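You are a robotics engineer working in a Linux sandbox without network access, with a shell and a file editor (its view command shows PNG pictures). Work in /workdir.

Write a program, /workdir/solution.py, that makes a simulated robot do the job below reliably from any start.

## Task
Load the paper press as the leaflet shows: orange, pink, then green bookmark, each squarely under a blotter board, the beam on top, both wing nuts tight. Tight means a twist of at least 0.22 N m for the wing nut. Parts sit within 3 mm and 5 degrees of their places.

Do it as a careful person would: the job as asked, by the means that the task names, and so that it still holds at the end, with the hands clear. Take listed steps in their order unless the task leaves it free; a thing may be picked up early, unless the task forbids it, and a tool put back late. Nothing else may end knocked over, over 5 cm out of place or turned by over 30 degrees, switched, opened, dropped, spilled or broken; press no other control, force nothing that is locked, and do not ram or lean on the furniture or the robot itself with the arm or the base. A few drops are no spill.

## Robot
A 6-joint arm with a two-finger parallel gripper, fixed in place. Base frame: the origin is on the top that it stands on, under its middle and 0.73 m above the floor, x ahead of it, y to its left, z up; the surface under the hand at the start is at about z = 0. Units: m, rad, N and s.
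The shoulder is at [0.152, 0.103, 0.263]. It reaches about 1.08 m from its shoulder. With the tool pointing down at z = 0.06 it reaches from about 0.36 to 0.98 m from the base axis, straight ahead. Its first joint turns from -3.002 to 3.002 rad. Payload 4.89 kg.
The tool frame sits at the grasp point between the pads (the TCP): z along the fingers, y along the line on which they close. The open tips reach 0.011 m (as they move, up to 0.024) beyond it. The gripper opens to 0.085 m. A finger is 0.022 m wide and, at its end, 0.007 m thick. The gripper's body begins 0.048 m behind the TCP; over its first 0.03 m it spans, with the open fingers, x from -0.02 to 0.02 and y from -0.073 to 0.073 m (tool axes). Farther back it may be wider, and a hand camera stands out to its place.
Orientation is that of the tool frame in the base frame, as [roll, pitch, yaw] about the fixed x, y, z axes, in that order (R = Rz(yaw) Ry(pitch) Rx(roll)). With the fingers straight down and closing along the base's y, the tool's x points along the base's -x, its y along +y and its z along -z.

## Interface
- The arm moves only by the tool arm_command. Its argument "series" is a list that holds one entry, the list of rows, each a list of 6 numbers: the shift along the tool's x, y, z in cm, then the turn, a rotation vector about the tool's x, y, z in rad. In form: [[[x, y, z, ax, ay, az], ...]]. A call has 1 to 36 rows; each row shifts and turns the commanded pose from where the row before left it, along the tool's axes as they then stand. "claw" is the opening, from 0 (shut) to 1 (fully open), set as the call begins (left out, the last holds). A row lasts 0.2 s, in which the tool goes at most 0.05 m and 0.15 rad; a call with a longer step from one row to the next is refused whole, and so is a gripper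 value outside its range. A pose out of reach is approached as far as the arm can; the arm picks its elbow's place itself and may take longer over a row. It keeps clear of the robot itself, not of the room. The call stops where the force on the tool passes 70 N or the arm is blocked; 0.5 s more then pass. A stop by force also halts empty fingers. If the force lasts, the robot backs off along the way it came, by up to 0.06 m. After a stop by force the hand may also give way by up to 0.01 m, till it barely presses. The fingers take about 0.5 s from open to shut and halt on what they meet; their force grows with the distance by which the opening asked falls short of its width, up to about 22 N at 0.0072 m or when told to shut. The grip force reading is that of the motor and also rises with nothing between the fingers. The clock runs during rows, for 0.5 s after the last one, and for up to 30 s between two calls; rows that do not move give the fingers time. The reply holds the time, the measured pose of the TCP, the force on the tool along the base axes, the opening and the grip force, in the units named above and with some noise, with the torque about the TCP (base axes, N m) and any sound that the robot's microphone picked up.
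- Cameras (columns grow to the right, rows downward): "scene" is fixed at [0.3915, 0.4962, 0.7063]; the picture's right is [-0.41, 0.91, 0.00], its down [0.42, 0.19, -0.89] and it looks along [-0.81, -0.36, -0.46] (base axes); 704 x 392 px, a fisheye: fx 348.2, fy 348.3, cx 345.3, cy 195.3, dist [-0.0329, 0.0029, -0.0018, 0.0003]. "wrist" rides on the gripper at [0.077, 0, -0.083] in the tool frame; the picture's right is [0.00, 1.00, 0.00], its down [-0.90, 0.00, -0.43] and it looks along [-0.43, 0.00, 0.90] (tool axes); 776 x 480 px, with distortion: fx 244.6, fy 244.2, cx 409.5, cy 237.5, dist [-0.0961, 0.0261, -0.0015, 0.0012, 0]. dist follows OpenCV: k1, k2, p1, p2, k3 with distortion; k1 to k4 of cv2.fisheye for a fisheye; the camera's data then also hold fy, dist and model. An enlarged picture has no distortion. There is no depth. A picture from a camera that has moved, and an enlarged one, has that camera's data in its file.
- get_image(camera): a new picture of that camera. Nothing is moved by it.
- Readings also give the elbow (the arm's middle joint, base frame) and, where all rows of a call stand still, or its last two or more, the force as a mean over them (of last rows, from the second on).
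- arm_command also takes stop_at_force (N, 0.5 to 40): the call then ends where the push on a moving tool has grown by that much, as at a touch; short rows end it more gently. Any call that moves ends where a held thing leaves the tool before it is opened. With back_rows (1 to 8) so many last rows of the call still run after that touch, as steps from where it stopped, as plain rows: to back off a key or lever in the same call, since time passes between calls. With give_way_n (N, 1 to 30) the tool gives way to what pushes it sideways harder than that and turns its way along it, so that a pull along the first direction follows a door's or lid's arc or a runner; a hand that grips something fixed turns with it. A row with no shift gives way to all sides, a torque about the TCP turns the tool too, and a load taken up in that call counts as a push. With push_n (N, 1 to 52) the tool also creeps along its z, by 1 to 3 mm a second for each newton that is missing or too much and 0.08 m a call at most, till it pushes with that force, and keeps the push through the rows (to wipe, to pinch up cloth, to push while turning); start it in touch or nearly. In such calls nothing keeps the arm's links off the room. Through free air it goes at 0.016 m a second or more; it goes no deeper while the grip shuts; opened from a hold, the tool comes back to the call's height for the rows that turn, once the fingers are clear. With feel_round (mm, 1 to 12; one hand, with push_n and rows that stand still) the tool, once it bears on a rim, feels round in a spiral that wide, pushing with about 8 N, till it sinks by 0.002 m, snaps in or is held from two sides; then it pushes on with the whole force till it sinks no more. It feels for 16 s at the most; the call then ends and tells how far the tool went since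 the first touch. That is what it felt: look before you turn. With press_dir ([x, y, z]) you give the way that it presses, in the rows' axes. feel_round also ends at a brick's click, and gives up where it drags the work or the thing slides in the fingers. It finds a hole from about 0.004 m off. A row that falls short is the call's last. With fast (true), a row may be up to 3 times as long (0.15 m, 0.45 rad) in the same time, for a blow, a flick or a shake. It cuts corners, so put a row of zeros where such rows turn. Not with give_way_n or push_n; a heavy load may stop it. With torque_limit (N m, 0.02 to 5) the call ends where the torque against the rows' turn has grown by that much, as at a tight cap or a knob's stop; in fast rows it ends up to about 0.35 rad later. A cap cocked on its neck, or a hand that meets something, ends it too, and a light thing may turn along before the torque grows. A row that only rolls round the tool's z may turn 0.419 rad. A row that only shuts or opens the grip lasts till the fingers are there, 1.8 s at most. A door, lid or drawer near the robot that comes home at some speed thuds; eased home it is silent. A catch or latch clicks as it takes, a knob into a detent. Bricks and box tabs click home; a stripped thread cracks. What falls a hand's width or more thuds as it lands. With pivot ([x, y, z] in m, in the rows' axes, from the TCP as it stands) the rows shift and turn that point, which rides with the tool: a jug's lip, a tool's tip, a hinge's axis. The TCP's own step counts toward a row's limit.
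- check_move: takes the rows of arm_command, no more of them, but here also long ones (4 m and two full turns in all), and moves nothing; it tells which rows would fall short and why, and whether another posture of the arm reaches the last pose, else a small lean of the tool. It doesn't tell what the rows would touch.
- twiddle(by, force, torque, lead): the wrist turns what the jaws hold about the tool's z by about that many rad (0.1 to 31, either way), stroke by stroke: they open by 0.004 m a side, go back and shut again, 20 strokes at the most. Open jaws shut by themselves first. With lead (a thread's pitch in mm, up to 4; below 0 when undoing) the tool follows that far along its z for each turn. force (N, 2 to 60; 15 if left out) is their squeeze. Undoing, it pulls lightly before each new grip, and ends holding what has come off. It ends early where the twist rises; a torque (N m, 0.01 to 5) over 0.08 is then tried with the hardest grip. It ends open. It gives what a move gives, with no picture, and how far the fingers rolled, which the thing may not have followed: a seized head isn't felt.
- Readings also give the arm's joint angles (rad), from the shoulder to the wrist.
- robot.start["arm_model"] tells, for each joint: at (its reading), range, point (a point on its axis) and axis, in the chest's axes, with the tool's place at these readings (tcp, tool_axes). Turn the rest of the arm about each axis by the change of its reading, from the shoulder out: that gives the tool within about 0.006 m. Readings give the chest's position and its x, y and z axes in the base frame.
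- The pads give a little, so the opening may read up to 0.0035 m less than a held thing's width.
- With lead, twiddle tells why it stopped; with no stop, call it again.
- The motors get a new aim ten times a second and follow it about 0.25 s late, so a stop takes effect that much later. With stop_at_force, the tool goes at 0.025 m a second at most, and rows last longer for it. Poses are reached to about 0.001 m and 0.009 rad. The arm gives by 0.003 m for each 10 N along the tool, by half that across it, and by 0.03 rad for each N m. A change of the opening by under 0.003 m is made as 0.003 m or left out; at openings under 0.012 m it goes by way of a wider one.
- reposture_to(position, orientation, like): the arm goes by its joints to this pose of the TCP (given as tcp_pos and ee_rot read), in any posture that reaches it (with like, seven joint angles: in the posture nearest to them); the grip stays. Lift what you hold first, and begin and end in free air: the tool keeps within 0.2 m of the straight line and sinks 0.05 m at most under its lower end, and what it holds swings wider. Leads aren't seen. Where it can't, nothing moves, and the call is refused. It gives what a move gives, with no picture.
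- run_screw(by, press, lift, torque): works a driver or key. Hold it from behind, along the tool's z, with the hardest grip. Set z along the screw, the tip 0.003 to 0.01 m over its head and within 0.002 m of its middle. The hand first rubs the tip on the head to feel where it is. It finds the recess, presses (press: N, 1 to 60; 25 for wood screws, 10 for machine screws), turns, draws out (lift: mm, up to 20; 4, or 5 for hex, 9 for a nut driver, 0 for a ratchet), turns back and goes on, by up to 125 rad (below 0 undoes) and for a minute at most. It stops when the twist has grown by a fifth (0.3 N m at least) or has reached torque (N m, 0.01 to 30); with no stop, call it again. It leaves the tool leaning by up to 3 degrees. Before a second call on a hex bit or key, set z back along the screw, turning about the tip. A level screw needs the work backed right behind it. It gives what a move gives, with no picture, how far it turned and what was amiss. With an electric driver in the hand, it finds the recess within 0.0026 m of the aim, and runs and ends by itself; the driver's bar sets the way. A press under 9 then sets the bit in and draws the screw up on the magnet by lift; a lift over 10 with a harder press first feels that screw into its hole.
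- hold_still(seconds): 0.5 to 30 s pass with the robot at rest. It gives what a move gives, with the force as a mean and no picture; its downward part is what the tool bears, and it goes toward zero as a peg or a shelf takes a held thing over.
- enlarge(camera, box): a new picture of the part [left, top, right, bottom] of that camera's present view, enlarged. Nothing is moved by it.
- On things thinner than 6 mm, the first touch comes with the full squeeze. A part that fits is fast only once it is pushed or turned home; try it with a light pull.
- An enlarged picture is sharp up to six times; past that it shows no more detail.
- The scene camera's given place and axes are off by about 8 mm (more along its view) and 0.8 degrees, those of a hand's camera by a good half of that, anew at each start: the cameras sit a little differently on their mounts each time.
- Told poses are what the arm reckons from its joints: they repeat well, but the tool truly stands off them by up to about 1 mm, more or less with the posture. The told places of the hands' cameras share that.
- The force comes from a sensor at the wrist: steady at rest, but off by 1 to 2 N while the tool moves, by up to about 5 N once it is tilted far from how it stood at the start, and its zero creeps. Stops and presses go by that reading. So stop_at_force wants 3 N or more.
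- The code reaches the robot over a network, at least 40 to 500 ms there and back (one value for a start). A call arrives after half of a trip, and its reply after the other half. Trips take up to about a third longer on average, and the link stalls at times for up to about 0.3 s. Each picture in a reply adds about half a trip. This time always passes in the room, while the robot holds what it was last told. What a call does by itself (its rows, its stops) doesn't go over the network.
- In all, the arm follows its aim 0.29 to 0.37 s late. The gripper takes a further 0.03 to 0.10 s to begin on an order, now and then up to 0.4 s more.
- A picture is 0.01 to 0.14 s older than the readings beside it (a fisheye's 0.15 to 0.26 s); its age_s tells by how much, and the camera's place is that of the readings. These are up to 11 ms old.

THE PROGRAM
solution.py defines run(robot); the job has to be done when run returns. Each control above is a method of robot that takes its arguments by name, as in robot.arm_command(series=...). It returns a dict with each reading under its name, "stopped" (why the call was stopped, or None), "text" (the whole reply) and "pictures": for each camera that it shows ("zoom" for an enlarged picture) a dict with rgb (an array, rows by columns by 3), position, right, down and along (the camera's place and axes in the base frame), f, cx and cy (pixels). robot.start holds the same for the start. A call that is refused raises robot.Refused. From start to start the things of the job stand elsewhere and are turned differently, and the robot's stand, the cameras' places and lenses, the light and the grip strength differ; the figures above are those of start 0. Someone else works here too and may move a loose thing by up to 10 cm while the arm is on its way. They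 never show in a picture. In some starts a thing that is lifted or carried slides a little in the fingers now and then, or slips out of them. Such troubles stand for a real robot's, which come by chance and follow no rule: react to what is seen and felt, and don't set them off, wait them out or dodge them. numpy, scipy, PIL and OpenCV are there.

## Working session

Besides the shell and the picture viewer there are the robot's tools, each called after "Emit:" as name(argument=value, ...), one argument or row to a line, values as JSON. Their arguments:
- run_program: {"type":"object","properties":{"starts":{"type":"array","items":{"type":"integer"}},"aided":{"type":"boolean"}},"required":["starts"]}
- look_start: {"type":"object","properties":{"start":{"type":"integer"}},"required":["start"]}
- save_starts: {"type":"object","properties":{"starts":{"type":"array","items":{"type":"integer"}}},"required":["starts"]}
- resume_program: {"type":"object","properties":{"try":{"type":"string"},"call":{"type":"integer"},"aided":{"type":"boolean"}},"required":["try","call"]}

Start 0 reads:
time_s: 0.0
tcp_pos: [0.5525, -0.258, 0.2765]
ee_rot: [3.14, 0.0, 3.141]
ft_force: [0.0, 0.0, 0.0]
wrist_torque: [0.0, 0.0, 0.0]
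gripper_width: 0.0852
grip_force: 0.0
joint angles: [-0.726, 0.195, 0.0, 1.799, 1.995, 1.571, -0.726]
elbow: [0.126, -0.0499, 0.6799]
chest position: [0.0001, 0.0001, 0.2631]
chest axes: [[1.0, 0.0, 0.0], [0.0, 1.0, 0.0], [0.0, 0.0, 1.0]]
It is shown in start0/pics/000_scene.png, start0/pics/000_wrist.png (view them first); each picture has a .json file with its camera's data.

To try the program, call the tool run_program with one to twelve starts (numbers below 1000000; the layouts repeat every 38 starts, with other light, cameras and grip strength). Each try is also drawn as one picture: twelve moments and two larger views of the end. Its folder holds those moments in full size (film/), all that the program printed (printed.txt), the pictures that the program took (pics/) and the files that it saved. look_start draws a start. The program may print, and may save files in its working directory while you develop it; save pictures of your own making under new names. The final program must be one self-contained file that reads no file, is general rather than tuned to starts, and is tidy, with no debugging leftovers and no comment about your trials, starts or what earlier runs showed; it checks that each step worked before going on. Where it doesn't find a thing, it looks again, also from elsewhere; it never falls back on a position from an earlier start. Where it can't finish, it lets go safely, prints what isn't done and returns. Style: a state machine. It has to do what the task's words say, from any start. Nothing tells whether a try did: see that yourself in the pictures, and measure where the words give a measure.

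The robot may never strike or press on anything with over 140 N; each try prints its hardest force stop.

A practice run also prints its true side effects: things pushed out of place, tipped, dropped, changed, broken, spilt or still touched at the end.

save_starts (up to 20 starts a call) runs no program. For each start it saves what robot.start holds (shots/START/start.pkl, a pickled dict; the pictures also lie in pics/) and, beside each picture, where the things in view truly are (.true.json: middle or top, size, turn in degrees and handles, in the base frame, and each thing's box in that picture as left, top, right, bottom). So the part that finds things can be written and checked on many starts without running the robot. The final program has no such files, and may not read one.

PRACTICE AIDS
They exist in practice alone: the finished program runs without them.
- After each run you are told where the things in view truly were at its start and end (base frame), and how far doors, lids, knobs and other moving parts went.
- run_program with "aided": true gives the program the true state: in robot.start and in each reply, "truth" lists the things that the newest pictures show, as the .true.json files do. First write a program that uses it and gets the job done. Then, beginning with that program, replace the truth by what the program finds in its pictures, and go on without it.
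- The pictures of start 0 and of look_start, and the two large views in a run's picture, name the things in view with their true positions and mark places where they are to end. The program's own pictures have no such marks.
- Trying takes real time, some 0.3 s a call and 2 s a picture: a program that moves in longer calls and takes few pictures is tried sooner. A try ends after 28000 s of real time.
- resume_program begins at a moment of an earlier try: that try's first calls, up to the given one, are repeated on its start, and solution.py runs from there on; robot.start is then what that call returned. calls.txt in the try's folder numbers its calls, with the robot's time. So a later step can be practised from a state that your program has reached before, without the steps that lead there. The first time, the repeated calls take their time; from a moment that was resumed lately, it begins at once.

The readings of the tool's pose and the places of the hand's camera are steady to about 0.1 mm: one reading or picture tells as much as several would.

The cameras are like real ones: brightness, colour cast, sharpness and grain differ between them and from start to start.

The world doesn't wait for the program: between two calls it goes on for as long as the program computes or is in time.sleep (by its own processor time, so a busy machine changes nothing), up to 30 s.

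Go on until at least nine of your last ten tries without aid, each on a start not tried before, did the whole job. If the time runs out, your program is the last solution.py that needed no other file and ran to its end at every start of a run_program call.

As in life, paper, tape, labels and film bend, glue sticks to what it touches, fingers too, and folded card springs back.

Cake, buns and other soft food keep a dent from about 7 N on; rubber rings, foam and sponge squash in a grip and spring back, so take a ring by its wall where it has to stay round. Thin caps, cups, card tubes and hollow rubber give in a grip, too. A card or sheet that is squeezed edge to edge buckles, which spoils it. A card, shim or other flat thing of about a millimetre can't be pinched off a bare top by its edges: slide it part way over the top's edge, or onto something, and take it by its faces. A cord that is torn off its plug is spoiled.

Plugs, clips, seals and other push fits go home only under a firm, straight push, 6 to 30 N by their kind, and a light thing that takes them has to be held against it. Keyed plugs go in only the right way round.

```bash
cd /workdir; ls -laR . | head -50; cat start0/pics/*.json; nproc; free -g; python3 -c "import cv2, scipy, numpy; print(cv2.__version__, scipy.__version__, numpy.__version__)"
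```

```text
.:
total 16
drwxr-xr-x  4 agent agent 4096 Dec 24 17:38 .
drwxr-xr-x 22 root  root  4096 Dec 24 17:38 ..
drwxr-xr-x  2 agent agent 4096 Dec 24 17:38 pics
drwxr-xr-x  3 agent agent 4096 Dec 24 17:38 start0

./pics:
total 8
drwxr-xr-x 2 agent agent 4096 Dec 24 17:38 .
drwxr-xr-x 4 agent agent 4096 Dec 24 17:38 ..

./start0:
total 12
drwxr-xr-x 3 agent agent 4096 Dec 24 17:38 .
drwxr-xr-x 4 agent agent 4096 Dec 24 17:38 ..
drwxr-xr-x 2 agent agent 4096 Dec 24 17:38 pics

./start0/pics:
total 984
drwxr-xr-x 2 agent agent   4096 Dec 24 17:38 .
drwxr-xr-x 3 agent agent   4096 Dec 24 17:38 ..
-rw-r--r-- 1 agent agent    275 Jan  1  1970 000_scene.json
-rw-r--r-- 1 agent agent 418419 Jan  1  1970 000_scene.png
-rw-r--r-- 1 agent agent    273 Jan  1  1970 000_wrist.json
-rw-r--r-- 1 agent agent 568001 Jan  1  1970 000_wrist.png
{"position": [0.3915, 0.4962, 0.7063], "right": [-0.4077, 0.9131, 0.0], "down": [0.4175, 0.1864, -0.8894], "along": [-0.8121, -0.3626, -0.4572], "f": 348.2, "cx": 345.3, "cy": 195.3, "fy": 348.3, "dist": [-0.0329, 0.0029, -0.0018, 0.0003], "model": "fisheye", "age_s": 0.227}{"position": [0.4753, -0.259, 0.3589], "right": [0.0004, 1.0, 0.0023], "down": [0.9024, -0.0014, 0.4309], "along": [0.4309, 0.002, -0.9024], "f": 244.6, "cx": 409.5, "cy": 237.5, "fy": 244.2, "dist": [-0.0961, 0.0261, -0.0015, 0.0012, 0], "model": "radial", "age_s": 0.017}2
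               total        used        free      shared  buff/cache   available
Mem:               3           0           3           0           0           3
Swap:              0           0           0
4.12.0 1.16.1 2.3.5
```

View /workdir/start0/pics/000_scene.png

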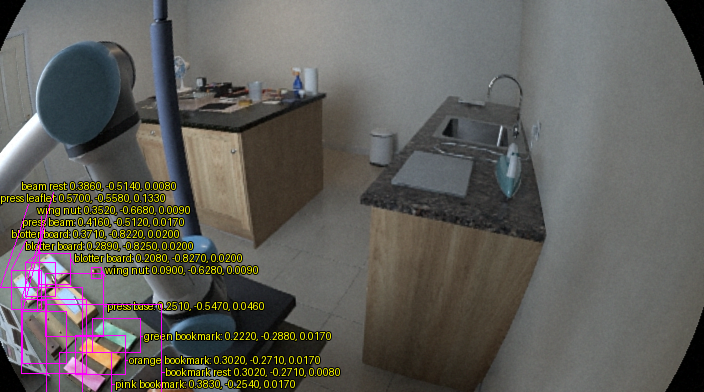

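View /workdir/start0/pics/000_wrist.png

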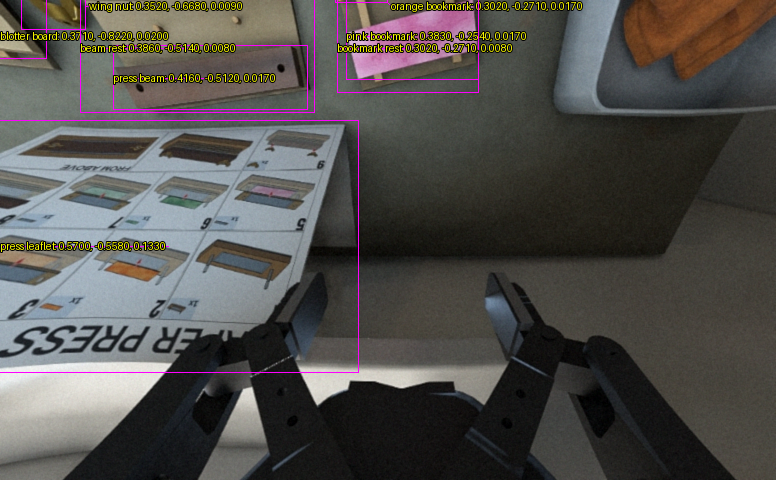

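Emit:
save_starts(
  starts=[0,1,2,3,4,5,6,7,8,9,10,11,12,13,14,15,16,17,18,19],
)

```text
shots/0: start.pkl, pics/000_scene.true.json, pics/000_wrist.true.json
shots/1: start.pkl, pics/000_scene.true.json, pics/000_wrist.true.json
shots/2: start.pkl, pics/000_scene.true.json, pics/000_wrist.true.json
shots/3: start.pkl, pics/000_scene.true.json, pics/000_wrist.true.json
shots/4: start.pkl, pics/000_scene.true.json, pics/000_wrist.true.json
shots/5: start.pkl, pics/000_scene.true.json, pics/000_wrist.true.json
shots/6: start.pkl, pics/000_scene.true.json, pics/000_wrist.true.json
shots/7: start.pkl, pics/000_scene.true.json, pics/000_wrist.true.json
shots/8: start.pkl, pics/000_scene.true.json, pics/000_wrist.true.json
shots/9: start.pkl, pics/000_scene.true.json, pics/000_wrist.true.json
shots/10: start.pkl, pics/000_scene.true.json, pics/000_wrist.true.json
shots/11: start.pkl, pics/000_scene.true.json, pics/000_wrist.true.json
shots/12: start.pkl, pics/000_scene.true.json, pics/000_wrist.true.json
shots/13: start.pkl, pics/000_scene.true.json, pics/000_wrist.true.json
shots/14: start.pkl, pics/000_scene.true.json, pics/000_wrist.true.json
shots/15: start.pkl, pics/000_scene.true.json, pics/000_wrist.true.json
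shots/16: start.pkl, pics/000_scene.true.json, pics/000_wrist.true.json
shots/17: start.pkl, pics/000_scene.true.json, pics/000_wrist.true.json
shots/18: start.pkl, pics/000_scene.true.json, pics/000_wrist.true.json
shots/19: start.pkl, pics/000_scene.true.json, pics/000_wrist.true.json
```

Emit:
look_start(
  start=1,
)

```text
time_s: 0.0
tcp_pos: [0.4103, -0.2311, 0.2817]
ee_rot: [-3.141, 0.0, -3.141]
ft_force: [0.0, 0.0, 0.0]
wrist_torque: [0.0, 0.0, 0.0]
gripper_width: 0.0851
grip_force: 0.0
joint angles: [-0.908, -0.143, 0.0, 2.133, 1.991, 1.571, -0.909]
elbow: [0.0279, 0.0522, 0.684]
chest position: [-0.0001, 0.0, 0.2631]
chest axes: [[1.0, 0.0, 0.0], [0.0, 1.0, 0.0], [0.0, 0.0, 1.0]]
pictures: runs/002_start1/pics/000_scene.png, runs/002_start1/pics/000_wrist.png
```

```bash
cd /workdir; cat shots/0/pics/000_scene.true.json; echo; cat shots/0/pics/000_wrist.true.json; echo; python3 -c "
import pickle
d=pickle.load(open('shots/0/start.pkl','rb'))
for k,v in d.items():
    if k!='pictures': print(k,v)
for k,v in d['pictures'].items(): print(k,{a:b for a,b in v.items() if a!='rgb'})
"
```

```text
{"time_s": 0.0, "things": [{"name": "press base", "centre": [0.251, -0.547, 0.046], "size": [0.25, 0.09, 0.092], "yaw": -87.0, "tilt": 0, "foot_top_z": [0.0, 0.092], "box": [45, 273, 103, 336]}, {"name": "orange bookmark", "centre": [0.302, -0.271, 0.017], "size": [0.15, 0.05, 0.002], "yaw": -78.0, "tilt": 0, "foot_top_z": [0.016, 0.018], "box": [75, 335, 125, 374]}, {"name": "blotter board", "centre": [0.208, -0.827, 0.02], "size": [0.226, 0.056, 0.008], "yaw": -88.0, "tilt": 0, "foot_top_z": [0.016, 0.024], "box": [39, 253, 70, 284]}, {"name": "pink bookmark", "centre": [0.383, -0.254, 0.017], "size": [0.15, 0.05, 0.002], "yaw": -78.0, "tilt": 0, "foot_top_z": [0.016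, 0.018], "box": [59, 352, 111, 397]}, {"name": "blotter board", "centre": [0.289, -0.825, 0.02], "size": [0.226, 0.056, 0.008], "yaw": -88.0, "tilt": 0, "foot_top_z": [0.016, 0.024], "box": [25, 262, 55, 296]}, {"name": "green bookmark", "centre": [0.222, -0.288, 0.017], "size": [0.15, 0.05, 0.002], "yaw": -78.0, "tilt": 0, "foot_top_z": [0.016, 0.018], "box": [92, 318, 140, 352]}, {"name": "blotter board", "centre": [0.371, -0.822, 0.02], "size": [0.226, 0.056, 0.008], "yaw": -88.0, "tilt": 0, "foot_top_z": [0.016, 0.024], "box": [11, 270, 41, 309]}, {"name": "press beam", "centre": [0.416, -0.512, 0.017], "size": [0.23, 0.044, 0.018], "yaw": -85.0, "tilt": 0, "foot_top_z": [0.008, 0.026], "box": [22, 311, 66, 363]}, {"name": "wing nut", "centre": [0.352, -0.668, 0.009], "size": [0.041, 0.018, 0.022], "yaw": -85.0, "tilt": 90, "foot_top_z": [0.0, 0.018], "box": [37, 300, 46, 311]}, {"name": "wing nut", "centre": [0.09, -0.628, 0.009], "size": [0.041, 0.018, 0.022], "yaw": -162.0, "tilt": 90, "foot_top_z": [0.0, 0.018], "box": [91, 267, 101, 278]}, {"name": "press leaflet", "centre": [0.57, -0.558, 0.133], "size": [0.42, 0.193, 0.265], "yaw": -91.0, "tilt": 0, "foot_top_z": [0.0, 0.265], "box": [-26, 287, 82, 455]}, {"name": "bookmark rest", "centre": [0.302, -0.271, 0.008], "size": [0.15, 0.24, 0.016], "yaw": -78.0, "tilt": 0, "foot_top_z": [0.0, 0.016], "box": [46, 304, 161, 419]}, {"name": "beam rest", "centre": [0.386, -0.514, 0.008], "size": [0.24, 0.11, 0.016], "yaw": -85.0, "tilt": 0, "foot_top_z": [0.0, 0.016], "box": [21, 299, 86, 373]}]}
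{"time_s": 0.0, "things": [{"name": "press base", "centre": [0.251, -0.547, 0.046], "size": [0.25, 0.09, 0.092], "yaw": -87.0, "tilt": 0, "foot_top_z": [0.0, 0.092]}, {"name": "orange bookmark", "centre": [0.302, -0.271, 0.017], "size": [0.15, 0.05, 0.002], "yaw": -78.0, "tilt": 0, "foot_top_z": [0.016, 0.018], "box": [335, -13, 387, 2]}, {"name": "blotter board", "centre": [0.208, -0.827, 0.02], "size": [0.226, 0.056, 0.008], "yaw": -88.0, "tilt": 0, "foot_top_z": [0.016, 0.024]}, {"name": "pink bookmark", "centre": [0.383, -0.254, 0.017], "size": [0.15, 0.05, 0.002], "yaw": -78.0, "tilt": 0, "foot_top_z": [0.016, 0.018], "box": [346, -1, 478, 79]}, {"name": "blotter board", "centre": [0.289, -0.825, 0.02], "size": [0.226, 0.056, 0.008], "yaw": -88.0, "tilt": 0, "foot_top_z": [0.016, 0.024]}, {"name": "green bookmark", "centre": [0.222, -0.288, 0.017], "size": [0.15, 0.05, 0.002], "yaw": -78.0, "tilt": 0, "foot_top_z": [0.016, 0.018]}, {"name": "blotter board", "centre": [0.371, -0.822, 0.02], "size": [0.226, 0.056, 0.008], "yaw": -88.0, "tilt": 0, "foot_top_z": [0.016, 0.024], "box": [-58, -41, 46, 58]}, {"name": "press beam", "centre": [0.416, -0.512, 0.017], "size": [0.23, 0.044, 0.018], "yaw": -85.0, "tilt": 0, "foot_top_z": [0.008, 0.026], "box": [113, 45, 307, 109]}, {"name": "wing nut", "centre": [0.352, -0.668, 0.009], "size": [0.041, 0.018, 0.022], "yaw": -85.0, "tilt": 90, "foot_top_z": [0.0, 0.018], "box": [21, -15, 85, 29]}, {"name": "wing nut", "centre": [0.09, -0.628, 0.009], "size": [0.041, 0.018, 0.022], "yaw": -162.0, "tilt": 90, "foot_top_z": [0.0, 0.018]}, {"name": "press leaflet", "centre": [0.57, -0.558, 0.133], "size": [0.42, 0.193, 0.265], "yaw": -91.0, "tilt": 0, "foot_top_z": [0.0, 0.265], "box": [-18, 120, 358, 372]}, {"name": "bookmark rest",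 "centre": [0.302, -0.271, 0.008], "size": [0.15, 0.24, 0.016], "yaw": -78.0, "tilt": 0, "foot_top_z": [0.0, 0.016], "box": [337, -13, 478, 92]}, {"name": "beam rest", "centre": [0.386, -0.514, 0.008], "size": [0.24, 0.11, 0.016], "yaw": -85.0, "tilt": 0, "foot_top_z": [0.0, 0.016], "box": [80, -24, 314, 112]}]}
stopped None
text time_s: 0.0
tcp_pos: [0.5525, -0.258, 0.2765]
ee_rot: [3.14, 0.0, 3.141]
ft_force: [0.0, 0.0, 0.0]
wrist_torque: [0.0, 0.0, 0.0]
gripper_width: 0.0852
grip_force: 0.0
joint angles: [-0.726, 0.195, 0.0, 1.799, 1.995, 1.571, -0.726]
elbow: [0.126, -0.0499, 0.6799]
chest position: [0.0001, 0.0001, 0.2631]
chest axes: [[1.0, 0.0, 0.0], [0.0, 1.0, 0.0], [0.0, 0.0, 1.0]]
time_s 0.0
tcp_pos [0.5525, -0.258, 0.2765]
ee_rot [3.14, 0.0, 3.141]
ft_force [0.0, 0.0, 0.0]
wrist_torque [0.0, 0.0, 0.0]
gripper_width 0.0852
grip_force 0.0
joint angles [-0.726, 0.195, 0.0, 1.799, 1.995, 1.571, -0.726]
elbow [0.126, -0.0499, 0.6799]
chest position [0.0001, 0.0001, 0.2631]
chest axes [[1.0, 0.0, 0.0], [0.0, 1.0, 0.0], [0.0, 0.0, 1.0]]
arm_model {'at': [-0.72641, 0.19548, 0.0, 1.79961, 1.99421, 1.57027, -0.72606], 'range': [[-2.96706, 2.96706], [-1.65806, 1.95477], [0.0, 0.0], [0.03491, 2.86234], [-1.15192, 4.76475], [-2.96706, 2.96706], [-3.05433, 3.05433]], 'point': [[0.06, 0.0, 0.0], [0.1517, 0.1032, 0.0], [0.1517, 0.1032, 0.0], [0.1263, -0.0496, 0.4169], [0.3934, -0.2868, 0.2556], [0.4778, -0.1919, 0.2556], [0.5525, -0.2582, 0.1555]], 'axis': [[0.0, 0.0, 1.0], [0.6641, 0.7476, 0.0], [0.0, 0.0, 0.0], [0.6641, 0.7476, 0.0], [-0.6641, -0.7476, 0.0], [-0.7476, 0.6641, 0.0008], [-0.0002, 0.001, -1.0]], 'slides': [False, False, False, False, False, False, False], 'tcp': [0.5525, -0.2581, 0.0135], 'tool_axes': [[-1.0, 0.0003, 0.0002], [0.0003, 1.0, 0.001], [-0.0002, 0.001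, -1.0]]}
scene {'position': array([0.3915, 0.4962, 0.7063]), 'right': array([-0.4077,  0.9131,  0.    ]), 'down': array([ 0.4175,  0.1864, -0.8894]), 'along': array([-0.8121, -0.3626, -0.4572]), 'f': 348.2, 'cx': 345.3, 'cy': 195.3, 'fy': 348.3, 'dist': array([-0.0329,  0.0029, -0.0018,  0.0003]), 'model': 'fisheye', 'age_s': 0.227}
wrist {'position': array([ 0.4753, -0.259 ,  0.3589]), 'right': array([4.0e-04, 1.0e+00, 2.3e-03]), 'down': array([ 0.9024, -0.0014,  0.4309]), 'along': array([ 0.4309,  0.002 , -0.9024]), 'f': 244.6, 'cx': 409.5, 'cy': 237.5, 'fy': 244.2, 'dist': array([-0.0961,  0.0261, -0.0015,  0.0012,  0.    ]), 'model': 'radial', 'age_s': 0.017}
```

View /workdir/runs/002_start1/pics/000_scene.png

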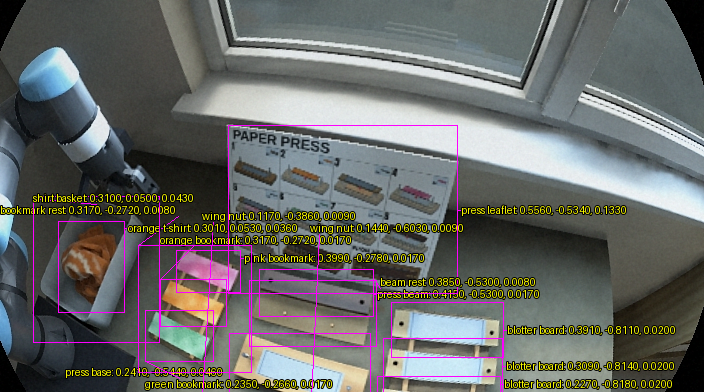

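View /workdir/runs/002_start1/pics/000_wrist.png

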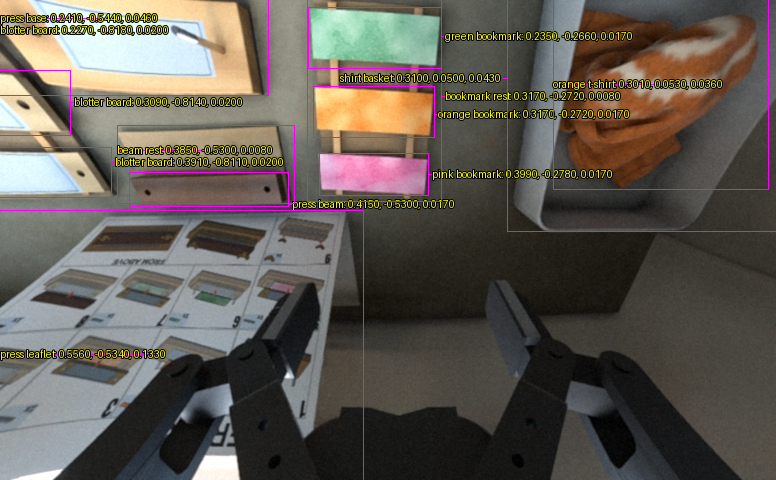

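Emit:
save_starts(
  starts=[20,21,22,23,24,25,26,27,28,29,30,31,32,33,34,35,36,37],
)

```text
shots/20: start.pkl, pics/000_scene.true.json, pics/000_wrist.true.json
shots/21: start.pkl, pics/000_scene.true.json, pics/000_wrist.true.json
shots/22: start.pkl, pics/000_scene.true.json, pics/000_wrist.true.json
shots/23: start.pkl, pics/000_scene.true.json, pics/000_wrist.true.json
shots/24: start.pkl, pics/000_scene.true.json, pics/000_wrist.true.json
shots/25: start.pkl, pics/000_scene.true.json, pics/000_wrist.true.json
shots/26: start.pkl, pics/000_scene.true.json, pics/000_wrist.true.json
shots/27: start.pkl, pics/000_scene.true.json, pics/000_wrist.true.json
shots/28: start.pkl, pics/000_scene.true.json, pics/000_wrist.true.json
shots/29: start.pkl, pics/000_scene.true.json, pics/000_wrist.true.json
shots/30: start.pkl, pics/000_scene.true.json, pics/000_wrist.true.json
shots/31: start.pkl, pics/000_scene.true.json, pics/000_wrist.true.json
shots/32: start.pkl, pics/000_scene.true.json, pics/000_wrist.true.json
shots/33: start.pkl, pics/000_scene.true.json, pics/000_wrist.true.json
shots/34: start.pkl, pics/000_scene.true.json, pics/000_wrist.true.json
shots/35: start.pkl, pics/000_scene.true.json, pics/000_wrist.true.json
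shots/36: start.pkl, pics/000_scene.true.json, pics/000_wrist.true.json
shots/37: start.pkl, pics/000_scene.true.json, pics/000_wrist.true.json
```

```bash
cd /workdir; cat > tab.py <<'E'
import json,pickle,numpy as np
for s in range(38):
    d=pickle.load(open(f'shots/{s}/start.pkl','rb'))
    th={}
    T=[]
    for c in ('scene','wrist'):
        for t in json.load(open(f'shots/{s}/pics/000_{c}.true.json'))['things']:
            k=(t['name'],tuple(t['centre']))
            if k not in th: th[k]=t
    print('==',s,d['tcp_pos'],d['ee_rot'],'scene',d['pictures']['scene']['position'],d['pictures']['scene']['along'], 'sh',d['arm_model']['point'][0],d['chest position'])
    print('   '+' | '.join(f"{t['name'].replace(' bookmark','').replace('blotter ','').replace('press ','')} {t['centre'][0]:.3f},{t['centre'][1]:.3f},{t['centre'][2]:.3f} {t['yaw']:.0f}"+(f" t{t['tilt']}" if t['tilt'] else '') for k,t in sorted(th.items())))
E
python3 tab.py
```

```text
== 0 [0.5525, -0.258, 0.2765] [3.14, 0.0, 3.141] scene [0.3915 0.4962 0.7063] [-0.8121 -0.3626 -0.4572] sh [0.06, 0.0, 0.0] [0.0001, 0.0001, 0.2631]
   beam rest 0.386,-0.514,0.008 -85 | board 0.208,-0.827,0.020 -88 | board 0.289,-0.825,0.020 -88 | board 0.371,-0.822,0.020 -88 | bookmark rest 0.302,-0.271,0.008 -78 | green 0.222,-0.288,0.017 -78 | orange 0.302,-0.271,0.017 -78 | pink 0.383,-0.254,0.017 -78 | base 0.251,-0.547,0.046 -87 | beam 0.416,-0.512,0.017 -85 | leaflet 0.570,-0.558,0.133 -91 | wing nut 0.090,-0.628,0.009 -162 t90 | wing nut 0.352,-0.668,0.009 -85 t90
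== 1 [0.4103, -0.2311, 0.2817] [-3.141, 0.0, -3.141] scene [ 0.2255 -0.6488  0.7022] [ 0.5293  0.1144 -0.8407] sh [0.06, 0.0, 0.0] [-0.0001, 0.0, 0.2631]Traceback (most recent call last):
  File "/workdir/tab.py", line 11, in <module>
    print('   '+' | '.join(f"{t['name'].replace(' bookmark','').replace('blotter ','').replace('press ','')} {t['centre'][0]:.3f},{t['centre'][1]:.3f},{t['centre'][2]:.3f} {t['yaw']:.0f}"+(f" t{t['tilt']}" if t['tilt'] else '') for k,t in sorted(th.items())))
                ~~~~~~~~~~^^^^^^^^^^^^^^^^^^^^^^^^^^^^^^^^^^^^^^^^^^^^^^^^^^^^^^^^^^^^^^^^^^^^^^^^^^^^^^^^^^^^^^^^^^^^^^^^^^^^^^^^^^^^^^^^^^^^^^^^^^^^^^^^^^^^^^^^^^^^^^^^^^^^^^^^^^^^^^^^^^^^^^^^^^^^^^^^^^^^^^^^^^^^^^^^^^^^^^^^^^^^^^^^^^^^^^^^^^^^^^^^^^^^^^^^
  File "/workdir/tab.py", line 11, in <genexpr>
    print('   '+' | '.join(f"{t['name'].replace(' bookmark','').replace('blotter ','').replace('press ','')} {t['centre'][0]:.3f},{t['centre'][1]:.3f},{t['centre'][2]:.3f} {t['yaw']:.0f}"+(f" t{t['tilt']}" if t['tilt'] else '') for k,t in sorted(th.items())))
                                                                                                                                                                             ~^^^^^^^
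KeyError: 'yaw'
```

```bash
cd /workdir; cat > tab.py <<'E'
import json,pickle,numpy as np
names=set()
for s in range(38):
    d=pickle.load(open(f'shots/{s}/start.pkl','rb'))
    th={}
    T=[]
    for c in ('scene','wrist'):
        for t in json.load(open(f'shots/{s}/pics/000_{c}.true.json'))['things']:
            k=(t['name'],tuple(t.get('centre',[0,0,0])))
            if k not in th: th[k]=t
            names.add((t['name'],tuple(t.get('size',[]))))
    print('==',s,d['tcp_pos'])
    print('   '+'|'.join(f"{t['name'].replace(' bookmark','').replace('blotter ','').replace('press ','').replace('wing ','')} {t['centre'][0]*1000:.0f},{t['centre'][1]*1000:.0f} {t.get('yaw',0):.0f}"+(f" t{t['tilt']}" if t.get('tilt') else '') for k,t in sorted(th.items()) if 'rest' not in t['name']))
for n in sorted(names): print(n)
E
python3 tab.py
```

```text
== 0 [0.5525, -0.258, 0.2765]
   board 208,-827 -88|board 289,-825 -88|board 371,-822 -88|green 222,-288 -78|orange 302,-271 -78|pink 383,-254 -78|base 251,-547 -87|beam 416,-512 -85|leaflet 570,-558 -91|nut 90,-628 -162 t90|nut 352,-668 -85 t90
== 1 [0.4103, -0.2311, 0.2817]
   board 227,-818 -87|board 309,-814 -87|board 391,-811 -87|green 235,-266 -94|orange 317,-272 -94|orange t-shirt 301,53 0|pink 399,-278 -94|base 241,-544 -92|beam 415,-530 -90|leaflet 556,-534 -89|shirt basket 310,50 0|nut 117,-386 -23 t90|nut 144,-603 -23 t90
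== 2 [0.4142, -0.2478, 0.3082]
   board 215,-817 -83|board 296,-808 -83|board 378,-798 -83|green 210,-278 -91|orange 292,-280 -91|orange t-shirt 301,53 0|pink 374,-281 -91|base 245,-530 -90|beam 415,-530 -90|leaflet 560,-551 -91|shirt basket 310,50 0|nut 302,-628 91 t90|nut 333,-402 52 t90
== 3 [0.1142, -0.6241, 0.258]
   board 227,-846 -79|board 308,-831 -79|board 388,-816 -79|green 216,-289 -77|orange 296,-270 -77|pink 376,-251 -77|base 246,-530 -87|beam 415,-530 -90|nut 131,-556 4 t90|nut 351,-439 69 t90
== 4 [0.1833, -0.567, 0.3039]
   board 214,-861 -95|board 296,-869 -95|board 377,-877 -95|green 222,-311 -103|orange 302,-330 -103|pink 381,-349 -103|base 241,-599 -90|beam 415,-580 -90|leaflet 571,-580 -91|nut 152,-652 -65 t90|nut 314,-588 103 t90
== 5 [-0.1775, -0.7554, 0.2766]
   board 224,-803 -82|board 305,-792 -82|board 386,-781 -82|green 210,-277 -87|orange 292,-273 -87|pink 374,-270 -87|base 245,-530 -90|beam 415,-530 -90|nut 159,-495 18 t90|nut 316,-472 -80 t90
== 6 [0.038, -0.4678, 0.3492]
   board 241,-762 -92|board 323,-765 -92|board 405,-768 -92|green 238,-229 -98|orange 319,-240 -98|pink 400,-251 -98|base 245,-480 -90|beam 415,-480 -90|nut 119,-385 102 t90|nut 340,-585 150 t90
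== 7 [0.4291, -0.2309, 0.3095]
   board 237,-819 -94|board 319,-824 -94|board 401,-830 -94|green 237,-274 -90|orange 319,-274 -90|orange t-shirt 301,53 0|pink 401,-274 -90|base 245,-530 -90|beam 415,-530 -90|leaflet 562,-530 -89|shirt basket 310,50 0|nut 38,-641 144 t90|nut 118,-581 132 t90
== 8 [0.3964, -0.4065, 0.3124]
   board 234,-772 -92|board 316,-774 -92|board 398,-777 -92|green 242,-237 -86|orange 324,-231 -86|pink 406,-224 -86|base 248,-485 -92|beam 415,-480 -90|leaflet 568,-453 -92|nut 111,-535 155 t90|nut 338,-615 -55 t90
== 9 [0.2439, -0.4982, 0.2971]
   board 237,-793 -96|board 319,-802 -96|board 400,-811 -96|green 207,-289 -87|orange 289,-285 -87|pink 371,-280 -87|base 245,-530 -90|beam 417,-509 -87|leaflet 565,-519 -91|nut 137,-475 -80 t90|nut 324,-525 121 t90
== 10 [0.3348, -0.3258, 0.2591]
   board 208,-797 -101|board 288,-813 -101|board 369,-829 -101|green 233,-280 -88|orange 315,-277 -88|orange t-shirt 301,53 0|pink 397,-274 -88|base 245,-530 -90|beam 415,-530 -90|leaflet 557,-526 -90|shirt basket 310,50 0|nut 332,-633 14 t90|nut 360,-385 4 t90
== 11 [0.172, -0.4208, 0.3412]
   board 219,-728 -86|board 301,-722 -86|board 383,-716 -86|green 212,-166 -95|orange 294,-173 -95|pink 376,-181 -95|base 256,-440 -89|beam 419,-428 -87|nut 70,-492 -33 t90|nut 135,-447 53 t90
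== 12 [0.4575, -0.1925, 0.3206]
   board 245,-715 -89|board 327,-714 -89|board 409,-713 -89|green 208,-191 -86|orange 290,-186 -86|pink 372,-181 -86|base 245,-430 -90|beam 415,-430 -90|leaflet 565,-413 -90|nut 113,-503 173 t90|nut 337,-570 -174
== 13 [0.5868, -0.2057, 0.3061]
   board 239,-741 -89|board 321,-739 -89|board 403,-737 -89|green 220,-227 -85|orange 302,-220 -85|pink 383,-213 -85|base 249,-483 -91|beam 416,-467 -92|leaflet 566,-497 -92|nut 347,-541 91 t90|nut 355,-464 -107 t90
== 14 [0.5267, -0.2486, 0.2679]
   board 212,-873 -95|board 294,-880 -95|board 375,-886 -95|green 227,-330 -94|orange 309,-336 -94|orange t-shirt 301,3 0|pink 390,-342 -94|base 245,-598 -89|beam 415,-580 -90|leaflet 564,-570 -92|shirt basket 310,0 0|nut 352,-552 70 t90|nut 357,-630 -90
== 15 [-0.1922, -0.7519, 0.3061]
   board 234,-808 -88|board 316,-805 -88|board 397,-802 -88|green 220,-271 -92|orange 301,-274 -92|pink 383,-278 -92|base 245,-530 -90|beam 419,-530 -95|nut 127,-700 166 t90|nut 337,-544 -89 t90
== 16 [-0.0071, -0.4738, 0.324]
   board 234,-731 -91|board 316,-732 -91|board 398,-733 -91|green 240,-189 -88|orange 322,-186 -88|pink 404,-183 -88|base 245,-430 -90|beam 416,-446 -95|nut 139,-496 -105 t90|nut 147,-394 -32 t90
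== 17 [0.0311, -0.5939, 0.2779]
   board 221,-819 -93|board 303,-824 -93|board 385,-829 -93|green 234,-293 -86|orange 316,-288 -86|pink 398,-282 -86|base 240,-555 -90|beam 415,-530 -90|nut 33,-631 10 t90|nut 136,-619 -132 t90
== 18 [0.1419, -0.5655, 0.3238]
   board 229,-819 -88|board 311,-817 -88|board 393,-814 -88|green 233,-285 -90|orange 315,-285 -90|pink 397,-285 -90|base 245,-530 -90|beam 417,-520 -88|nut 145,-359 -20 t90|nut 319,-608 -130 t90
== 19 [0.3123, -0.4551, 0.3351]
   board 234,-825 -93|board 316,-829 -93|board 398,-833 -93|green 216,-261 -99|orange 297,-274 -99|pink 378,-287 -99|base 245,-530 -90|beam 415,-530 -90|leaflet 564,-547 -89|nut 340,-396 -19|nut 358,-557 69 t90
== 20 [-0.1181, -0.7674, 0.2656]
   board 231,-796 -91|board 313,-798 -91|board 395,-799 -91|green 210,-296 -82|orange 291,-285 -82|pink 372,-274 -82|base 245,-530 -90|beam 415,-530 -90|nut 107,-638 -21 t90|nut 324,-654 58 t90
== 21 [0.3118, -0.4484, 0.3286]
   board 204,-816 -83|board 286,-806 -83|board 367,-796 -83|green 239,-268 -99|orange 320,-281 -99|pink 401,-293 -99|base 245,-530 -90|beam 417,-532 -95|leaflet 567,-517 -90|nut 93,-585 -79 t90|nut 326,-473 153 t90
== 22 [0.3955, -0.2951, 0.2972]
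   board 242,-771 -87|board 324,-766 -87|board 405,-761 -87|green 216,-212 -97|orange 297,-221 -97|pink 379,-231 -97|base 245,-480 -90|beam 415,-480 -90|leaflet 572,-453 -90|nut 5,-611 -46 t90|nut 335,-368 121 t90
== 23 [0.1678, -0.4287, 0.3026]
   board 220,-831 -88|board 302,-827 -88|board 384,-824 -88|green 237,-282 -85|orange 319,-275 -85|pink 401,-268 -85|base 245,-530 -90|beam 416,-555 -88|nut 328,-414 -26 t90|nut 343,-626 80 t90
== 24 [-0.0385, -0.5592, 0.2772]
   board 233,-805 -90|board 315,-805 -90|board 397,-806 -90|green 217,-284 -86|orange 299,-278 -86|pink 381,-272 -86|base 254,-546 -87|beam 415,-530 -90|nut 149,-434 1 t90|nut 356,-648 -97 t90
== 25 [-0.1545, -0.7601, 0.3234]
   board 208,-815 -91|board 290,-817 -91|board 372,-819 -91|green 216,-289 -88|orange 298,-286 -88|pink 380,-283 -88|base 250,-553 -95|beam 415,-530 -90|nut 337,-488 72 t90|nut 367,-400 86 t90
== 26 [0.3568, -0.3996, 0.248]
   board 240,-857 -86|board 321,-852 -86|board 403,-847 -86|green 226,-295 -110|orange 303,-323 -110|pink 380,-351 -110|base 251,-594 -92|beam 415,-580 -90|leaflet 563,-605 -90|nut 344,-542 -86 t90|nut 352,-655 14 t90
== 27 [0.4307, -0.3895, 0.2904]
   board 210,-835 -82|board 291,-824 -82|board 373,-813 -82|green 235,-289 -89|orange 317,-288 -89|pink 399,-287 -89|base 249,-551 -97|beam 415,-530 -90|leaflet 566,-537 -93|nut 349,-409 -153 t90|nut 355,-623 -21 t90
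== 28 [0.3867, -0.4491, 0.3135]
   board 234,-861 -83|board 315,-851 -83|board 396,-841 -83|green 235,-309 -98|orange 317,-320 -98|pink 398,-331 -98|base 245,-580 -90|beam 415,-580 -90|leaflet 570,-588 -91|nut 144,-535 -141 t90|nut 313,-676 -120 t122
== 29 [-0.1424, -0.7628, 0.2529]
   board 222,-815 -94|board 304,-820 -94|board 386,-826 -94|green 231,-265 -98|orange 312,-277 -98|pink 393,-288 -98|base 243,-551 -89|beam 415,-530 -90|nut 124,-731 89 t90|nut 346,-527 -158 t90
== 30 [0.0844, -0.5047, 0.2535]
   board 206,-858 -84|board 288,-849 -84|board 369,-840 -84|green 224,-326 -92|orange 306,-330 -92|pink 388,-333 -92|base 245,-580 -90|beam 415,-580 -90|nut 135,-507 35 t90|nut 346,-445 -156 t90
== 31 [0.1229, -0.4385, 0.3532]
   board 222,-791 -82|board 303,-779 -82|board 384,-768 -82|green 239,-230 -91|orange 320,-232 -91|pink 402,-234 -91|base 240,-482 -93|beam 415,-480 -90|nut 329,-622 167 t90|nut 346,-377 -165 t90
== 32 [0.3063, -0.3403, 0.2622]
   board 235,-866 -91|board 317,-867 -91|board 399,-869 -91|green 244,-303 -103|orange 324,-321 -103|orange t-shirt 301,3 0|pink 404,-339 -103|base 245,-580 -90|beam 416,-601 -97|leaflet 570,-550 -90|shirt basket 310,0 0|nut 141,-697 119 t90|nut 329,-710 93 t90
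== 33 [0.1929, -0.4381, 0.2805]
   board 213,-833 -82|board 295,-822 -82|board 376,-810 -82|green 217,-275 -90|orange 299,-275 -90|pink 381,-274 -90|base 245,-530 -90|beam 415,-530 -90|leaflet 566,-542 -89|nut 155,-439 -146 t90|nut 324,-411 91 t90
== 34 [0.3139, -0.3261, 0.2561]
   board 248,-741 -88|board 330,-738 -88|board 412,-736 -88|green 240,-228 -91|orange 322,-229 -91|pink 404,-231 -91|base 245,-480 -90|beam 415,-480 -90|leaflet 572,-463 -91|nut 136,-402 100 t90|nut 341,-504 -72 t90
== 35 [0.4827, -0.3639, 0.3529]
   board 242,-865 -91|board 324,-867 -91|board 406,-869 -91|green 233,-335 -90|orange 315,-335 -90|pink 397,-335 -90|base 242,-595 -87|beam 420,-552 -92|leaflet 572,-582 -91|nut 134,-627 -30 t90|nut 142,-496 143 t90
== 36 [-0.2161, -0.7453, 0.2266]
   board 237,-828 -89|board 319,-826 -89|board 401,-825 -89|green 233,-285 -90|orange 315,-285 -90|pink 397,-285 -90|base 265,-533 -91|beam 417,-546 -92|nut 140,-465 -93 t90|nut 165,-569 123 t90
== 37 [0.348, -0.3453, 0.2954]
   board 241,-725 -96|board 323,-734 -96|board 404,-743 -96|green 210,-199 -83|orange 291,-189 -83|pink 373,-179 -83|base 258,-431 -87|beam 415,-430 -90|leaflet 575,-418 -89|nut 104,-558 17 t90|nut 357,-380 -90
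('beam rest', (0.24, 0.11, 0.016))
('blotter board', (0.226, 0.056, 0.008))
('blotter rest', (0.2, 0.24, 0.016))
('bookmark rest', (0.15, 0.24, 0.016))
('green bookmark', (0.15, 0.05, 0.002))
('orange bookmark', (0.15, 0.05, 0.002))
('orange t-shirt', ())
('pink bookmark', (0.15, 0.05, 0.002))
('press base', (0.25, 0.09, 0.092))
('press beam', (0.23, 0.044, 0.018))
('press leaflet', (0.42, 0.193, 0.265))
('shirt basket', (0.3, 0.23, 0.085))
('wing nut', (0.041, 0.018, 0.022))
```

```bash
cd /workdir; mkdir -p dev; cat > dev/base.py <<'E'
import numpy as np, cv2, pickle, time
from scipy.spatial.transform import Rotation as Rot

def rot_of(r): return Rot.from_euler('xyz', r['ee_rot']).as_matrix()
def down(yaw, tilt=0.0):
    """tool pointing down; yaw 0: closing along base y; tilt about tool y"""
    R = Rot.from_euler('z', yaw).as_matrix() @ np.diag([-1., 1., -1.])
    return R @ Rot.from_euler('y', tilt).as_matrix()

class Arm:
    def __init__(s, robot):
        s.r = robot; s.last = robot.start; s.upd(robot.start)
    def upd(s, rep):
        s.last = rep
        if 'tcp_pos' in rep:
            s.p = np.array(rep['tcp_pos'], float); s.R = rot_of(rep)
        return rep
    def rows(s, p, R, step=0.045, astep=0.14, p0=None, R0=None):
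        p0 = s.p if p0 is None else p0; R0 = s.R if R0 is None else R0
        d = np.array(p) - p0; rv = Rot.from_matrix(R0.T @ R).as_rotvec()
        n = int(max(1, np.ceil(np.linalg.norm(d) / step), np.ceil(np.linalg.norm(rv) / astep)))
        out = []; Rc = R0
        for i in range(n):
            out.append([float(v) for v in list(Rc.T @ d / n * 100) + list(rv / n)])
            Rc = Rc @ Rot.from_rotvec(rv / n).as_matrix()
        return out
    def go(s, p, R, step=0.045, astep=0.14, **kw):
        rows = s.rows(p, R, step, astep)
        for i in range(0, len(rows), 36):
            rep = s.upd(s.r.arm_command(series=[rows[i:i + 36]], **kw))
            if rep['stopped']: break
        return rep
E
cat dev/base.py > solution.py; cat >> solution.py <<'E'

def run(robot):
    a = Arm(robot)
    print(robot.start['text'])
    shots = []
    def shot(tag, boxes=()):
        r = robot.get_image(camera='wrist'); shots.append((tag, r))
        print(tag, r['text'], list(r['pictures']))
        for b in boxes:
            r = robot.enlarge(camera='wrist', box=list(b)); shots.append((tag + 'z', r))
            print(r['text'], {k: v for k, v in r['pictures']['zoom'].items() if k != 'rgb'}, r['pictures']['zoom']['rgb'].shape)
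    r = a.go([0.45, -0.3, 0.36], down(0)); print(r['text'], list(r['pictures']))
    r = a.go([0.33, -0.55, 0.30], down(0, -0.5)); print(r['text'])
    shot('leaf', [(200, 60, 620, 320)])
    r = a.go([0.30, -0.55, 0.30], down(0, 0.3)); print(r['text'])
    shot('top', [(200, 60, 620, 320)])
    r = a.go([0.28, -0.55, 0.15], down(0, 0.0)); print(r['text'])
    shot('low', [(200, 0, 620, 260)])
    pickle.dump(shots, open('shots.pkl', 'wb'))
E
```

```text
(no output)
```

Emit:
run_program(
  starts=[0],
  aided=true,
)

```text
start 0: the program ran to its end; ended at 9 s after 10 calls; force stops 0; side effects: none; picture: runs/004_start0/film.png
truly, at the start (base frame, m): press base middle [0.251, -0.547, 0.046], turned -87.0 degrees; orange bookmark middle [0.302, -0.271, 0.017], turned -78.0 degrees; blotter board middle [0.208, -0.827, 0.02], turned -88.0 degrees; pink bookmark middle [0.383, -0.254, 0.017], turned -78.0 degrees; blotter board middle [0.289, -0.825, 0.02], turned -88.0 degrees; green bookmark middle [0.222, -0.288, 0.017], turned -78.0 degrees; blotter board middle [0.371, -0.822, 0.02], turned -88.0 degrees; press beam middle [0.416, -0.512, 0.017], turned -85.0 degrees; wing nut middle [0.352, -0.668, 0.009], turned -85.0 degrees; wing nut middle [0.09, -0.628, 0.009], turned -162.0 degrees; press leaflet middle [0.57, -0.558, 0.133], turned -91.0 degrees; bookmark rest middle [0.302, -0.271, 0.008], turned -78.0 degrees; beam rest middle [0.386, -0.514, 0.008], turned -85.0 degrees
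truly, at the end (base frame, m): press base middle [0.251, -0.547, 0.046], turned -87.0 degrees; orange bookmark middle [0.302, -0.271, 0.017], turned -78.0 degrees; blotter board middle [0.208, -0.827, 0.02], turned -88.0 degrees; pink bookmark middle [0.383, -0.254, 0.017], turned -78.0 degrees; blotter board middle [0.289, -0.825, 0.02], turned -88.0 degrees; green bookmark middle [0.222, -0.288, 0.017], turned -78.0 degrees; blotter board middle [0.371, -0.822, 0.02], turned -88.0 degrees; press beam middle [0.416, -0.512, 0.017], turned -85.0 degrees; wing nut middle [0.352, -0.668, 0.009], turned -85.0 degrees; wing nut middle [0.09, -0.628, 0.009], turned -162.0 degrees; beam rest middle [0.386, -0.514, 0.008], turned -85.0 degrees; press leaflet middle [0.57, -0.558, 0.133], turned -91.0 degrees; blotter rest middle [0.289, -0.825, 0.008], turned -88.0 degrees; bookmark rest middle [0.302, -0.271, 0.008], turned -78.0 degrees
ow: [0.06, 0.0119, 0.6879]
joints allow a turn about the tool's z of: [3.84, -2.094]
chest position: [0.0001, 0.0001, 0.2631]
chest axes: [[1.0, 0.0, 0.0], [0.0, 1.0, 0.0], [0.0, 0.0, 1.0]] []
time_s: 3.7
tcp_pos: [0.3292, -0.551, 0.3012]
ee_rot: [-3.14, 0.492, -3.138]
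ft_force: [-0.9, -0.3, -1.7]
wrist_torque: [0.09, -0.27, -0.06]
gripper_width: 0.0852
grip_force: 0.0
joint angles: [-1.532, 0.237, 0.0, 1.763, 2.019, 1.08, -1.531]
elbow: [0.071, -0.1, 0.6759]
joints allow a turn about the tool's z of: [4.538, -1.396]
chest position: [0.0001, 0.0001, 0.2631]
chest axes: [[1.0, -0.0002, 0.0], [0.0002, 1.0, 0.0], [0.0, 0.0, 1.0]]
leaf taken ['wrist']
1.69 times; it has an f, cx and cy of its own {'position': array([ 0.222 , -0.552 ,  0.3369]), 'right': array([-0.0018,  1.    , -0.0017]), 'down': array([0.5925, 0.0024, 0.8056]), 'along': array([ 8.055e-01,  4.000e-04, -5.925e-01]), 'f': 414.3, 'cx': 388.8, 'cy': 328.7, 'age_s': 0.034} (481, 776, 3)
time_s: 6.2
tcp_pos: [0.3003, -0.5496, 0.299]
ee_rot: [3.14, -0.293, -3.141]
ft_force: [0.0, -0.6, 0.0]
wrist_torque: [0.1, 0.03, 0.03]
gripper_width: 0.0852
grip_force: 0.0
joint angles: [-1.271, 0.349, 0.0, 1.541, 1.799, 1.852, -1.258]
elbow: [0.1101, -0.1369, 0.6619]
joints allow a turn about the tool's z of: [4.189, -1.745]
chest position: [0.0001, 0.0001, 0.2631]
chest axes: [[1.0, 0.0001, 0.0], [-0.0001, 1.0, 0.0], [0.0, 0.0, 1.0]]
top taken ['wrist']
1.69 times; it has an f, cx and cy of its own {'position': array([ 0.2506, -0.5502,  0.4005]), 'right': array([-4.e-04,  1.e+00, -3.e-04]), 'down': array([9.888e-01, 5.000e-04, 1.493e-01]), 'along': array([ 1.493e-01, -3.000e-04, -9.888e-01]), 'f': 414.3, 'cx': 388.8, 'cy': 328.7, 'age_s': 0.039} (481, 776, 3)
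time_s: 8.1
tcp_pos: [0.2803, -0.55, 0.1504]
ee_rot: [-3.138, -0.004, -3.142]
ft_force: [0.2, -0.1, 0.1]
wrist_torque: [0.02, 0.01, 0.01]
gripper_width: 0.0852
grip_force: 0.1
joint angles: [-1.417, 0.436, 0.0, 1.847, 2.285, 1.574, -1.415]
elbow: [0.0951, -0.1761, 0.6481]
joints allow a turn about the tool's z of: [4.363, -1.571]
chest position: [0.0001, 0.0001, 0.2631]
chest axes: [[1.0, -0.0001, 0.0], [0.0001, 1.0, 0.0], [0.0, 0.0, 1.0]]
low taken ['wrist']
1.69 times; it has an f, cx and cy of its own {'position': array([ 0.2033, -0.5503,  0.2334]), 'right': array([ 0.0013,  1.    , -0.0037]), 'down': array([9.036e-01, 4.000e-04, 4.285e-01]), 'along': array([ 0.4285, -0.0039, -0.9036]), 'f': 413.7, 'cx': 388.9, 'cy': 439.4, 'age_s': 0.029} (481, 776, 3)
```

```bash
cd /workdir; ls -R runs/004_start0 | head -60; cat runs/004_start0/calls.txt; head -40 runs/004_start0/printed.txt
```

```text
runs/004_start0:
calls.txt
film
film.png
pics
printed.txt
shots.pkl
solution.py

runs/004_start0/film:
00_0s.png
01_0s.png
02_0s.png
03_6s.png
04_6s.png
05_6s.png
06_6s.png
07_6s.png
08_6s.png
09_9s.png
10_9s.png
11_9s.png

runs/004_start0/pics:
000_scene.json
000_scene.png
000_wrist.json
000_wrist.png
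003_wrist.json
003_wrist.png
004_zoom.json
004_zoom.png
007_wrist.json
007_wrist.png
008_zoom.json
008_zoom.png
010_wrist.json
010_wrist.png
011_zoom.json
011_zoom.png
1 1.6 s arm_command
2 3.7 s arm_command
3 3.8 s get_image
4 4.0 s enlarge
5 6.2 s arm_command
6 6.3 s get_image
7 6.5 s enlarge
8 8.1 s arm_command
9 8.2 s get_image
10 8.5 s enlarge
time_s: 0.0
tcp_pos: [0.5525, -0.258, 0.2765]
ee_rot: [3.14, 0.0, 3.141]
ft_force: [0.0, 0.0, 0.0]
wrist_torque: [0.0, 0.0, 0.0]
gripper_width: 0.0852
grip_force: 0.0
joint angles: [-0.726, 0.195, 0.0, 1.799, 1.995, 1.571, -0.726]
elbow: [0.126, -0.0499, 0.6799]
chest position: [0.0001, 0.0001, 0.2631]
chest axes: [[1.0, 0.0, 0.0], [0.0, 1.0, 0.0], [0.0, 0.0, 1.0]]
time_s: 1.6
tcp_pos: [0.45, -0.2996, 0.3602]
ee_rot: [3.14, 0.004, -3.141]
ft_force: [-0.2, 0.0, -0.3]
wrist_torque: [0.0, -0.02, 0.02]
gripper_width: 0.0852
grip_force: 0.0
joint angles: [-0.934, -0.023, 0.0, 1.813, 1.792, 1.567, -0.932]
elbow: [0.06, 0.0119, 0.6879]
joints allow a turn about the tool's z of: [3.84, -2.094]
chest position: [0.0001, 0.0001, 0.2631]
chest axes: [[1.0, 0.0, 0.0], [0.0, 1.0, 0.0], [0.0, 0.0, 1.0]] []
time_s: 3.7
tcp_pos: [0.3292, -0.551, 0.3012]
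ee_rot: [-3.14, 0.492, -3.138]
ft_force: [-0.9, -0.3, -1.7]
wrist_torque: [0.09, -0.27, -0.06]
gripper_width: 0.0852
grip_force: 0.0
joint angles: [-1.532, 0.237, 0.0, 1.763, 2.019, 1.08, -1.531]
elbow: [0.071, -0.1, 0.6759]
joints allow a turn about the tool's z of: [4.538, -1.396]
chest position: [0.0001, 0.0001, 0.2631]
chest axes: [[1.0, -0.0002, 0.0], [0.0002, 1.0, 0.0], [0.0, 0.0, 1.0]]
leaf taken ['wrist']
1.69 times; it has an f, cx and cy of its own {'position': array([ 0.222 , -0.552 ,  0.3369]), 'right': array([-0.0018,  1.    , -0.0017]), 'down': array([0.5925, 0.0024, 0.8056]), 'along': array([ 8.055e-01,  4.000e-04, -5.925e-01]), 'f': 414.3, 'cx': 388.8, 'cy': 328.7, 'age_s': 0.034} (481, 776, 3)
time_s: 6.2
tcp_pos: [0.3003, -0.5496, 0.299]
ee_rot: [3.14, -0.293, -3.141]
```

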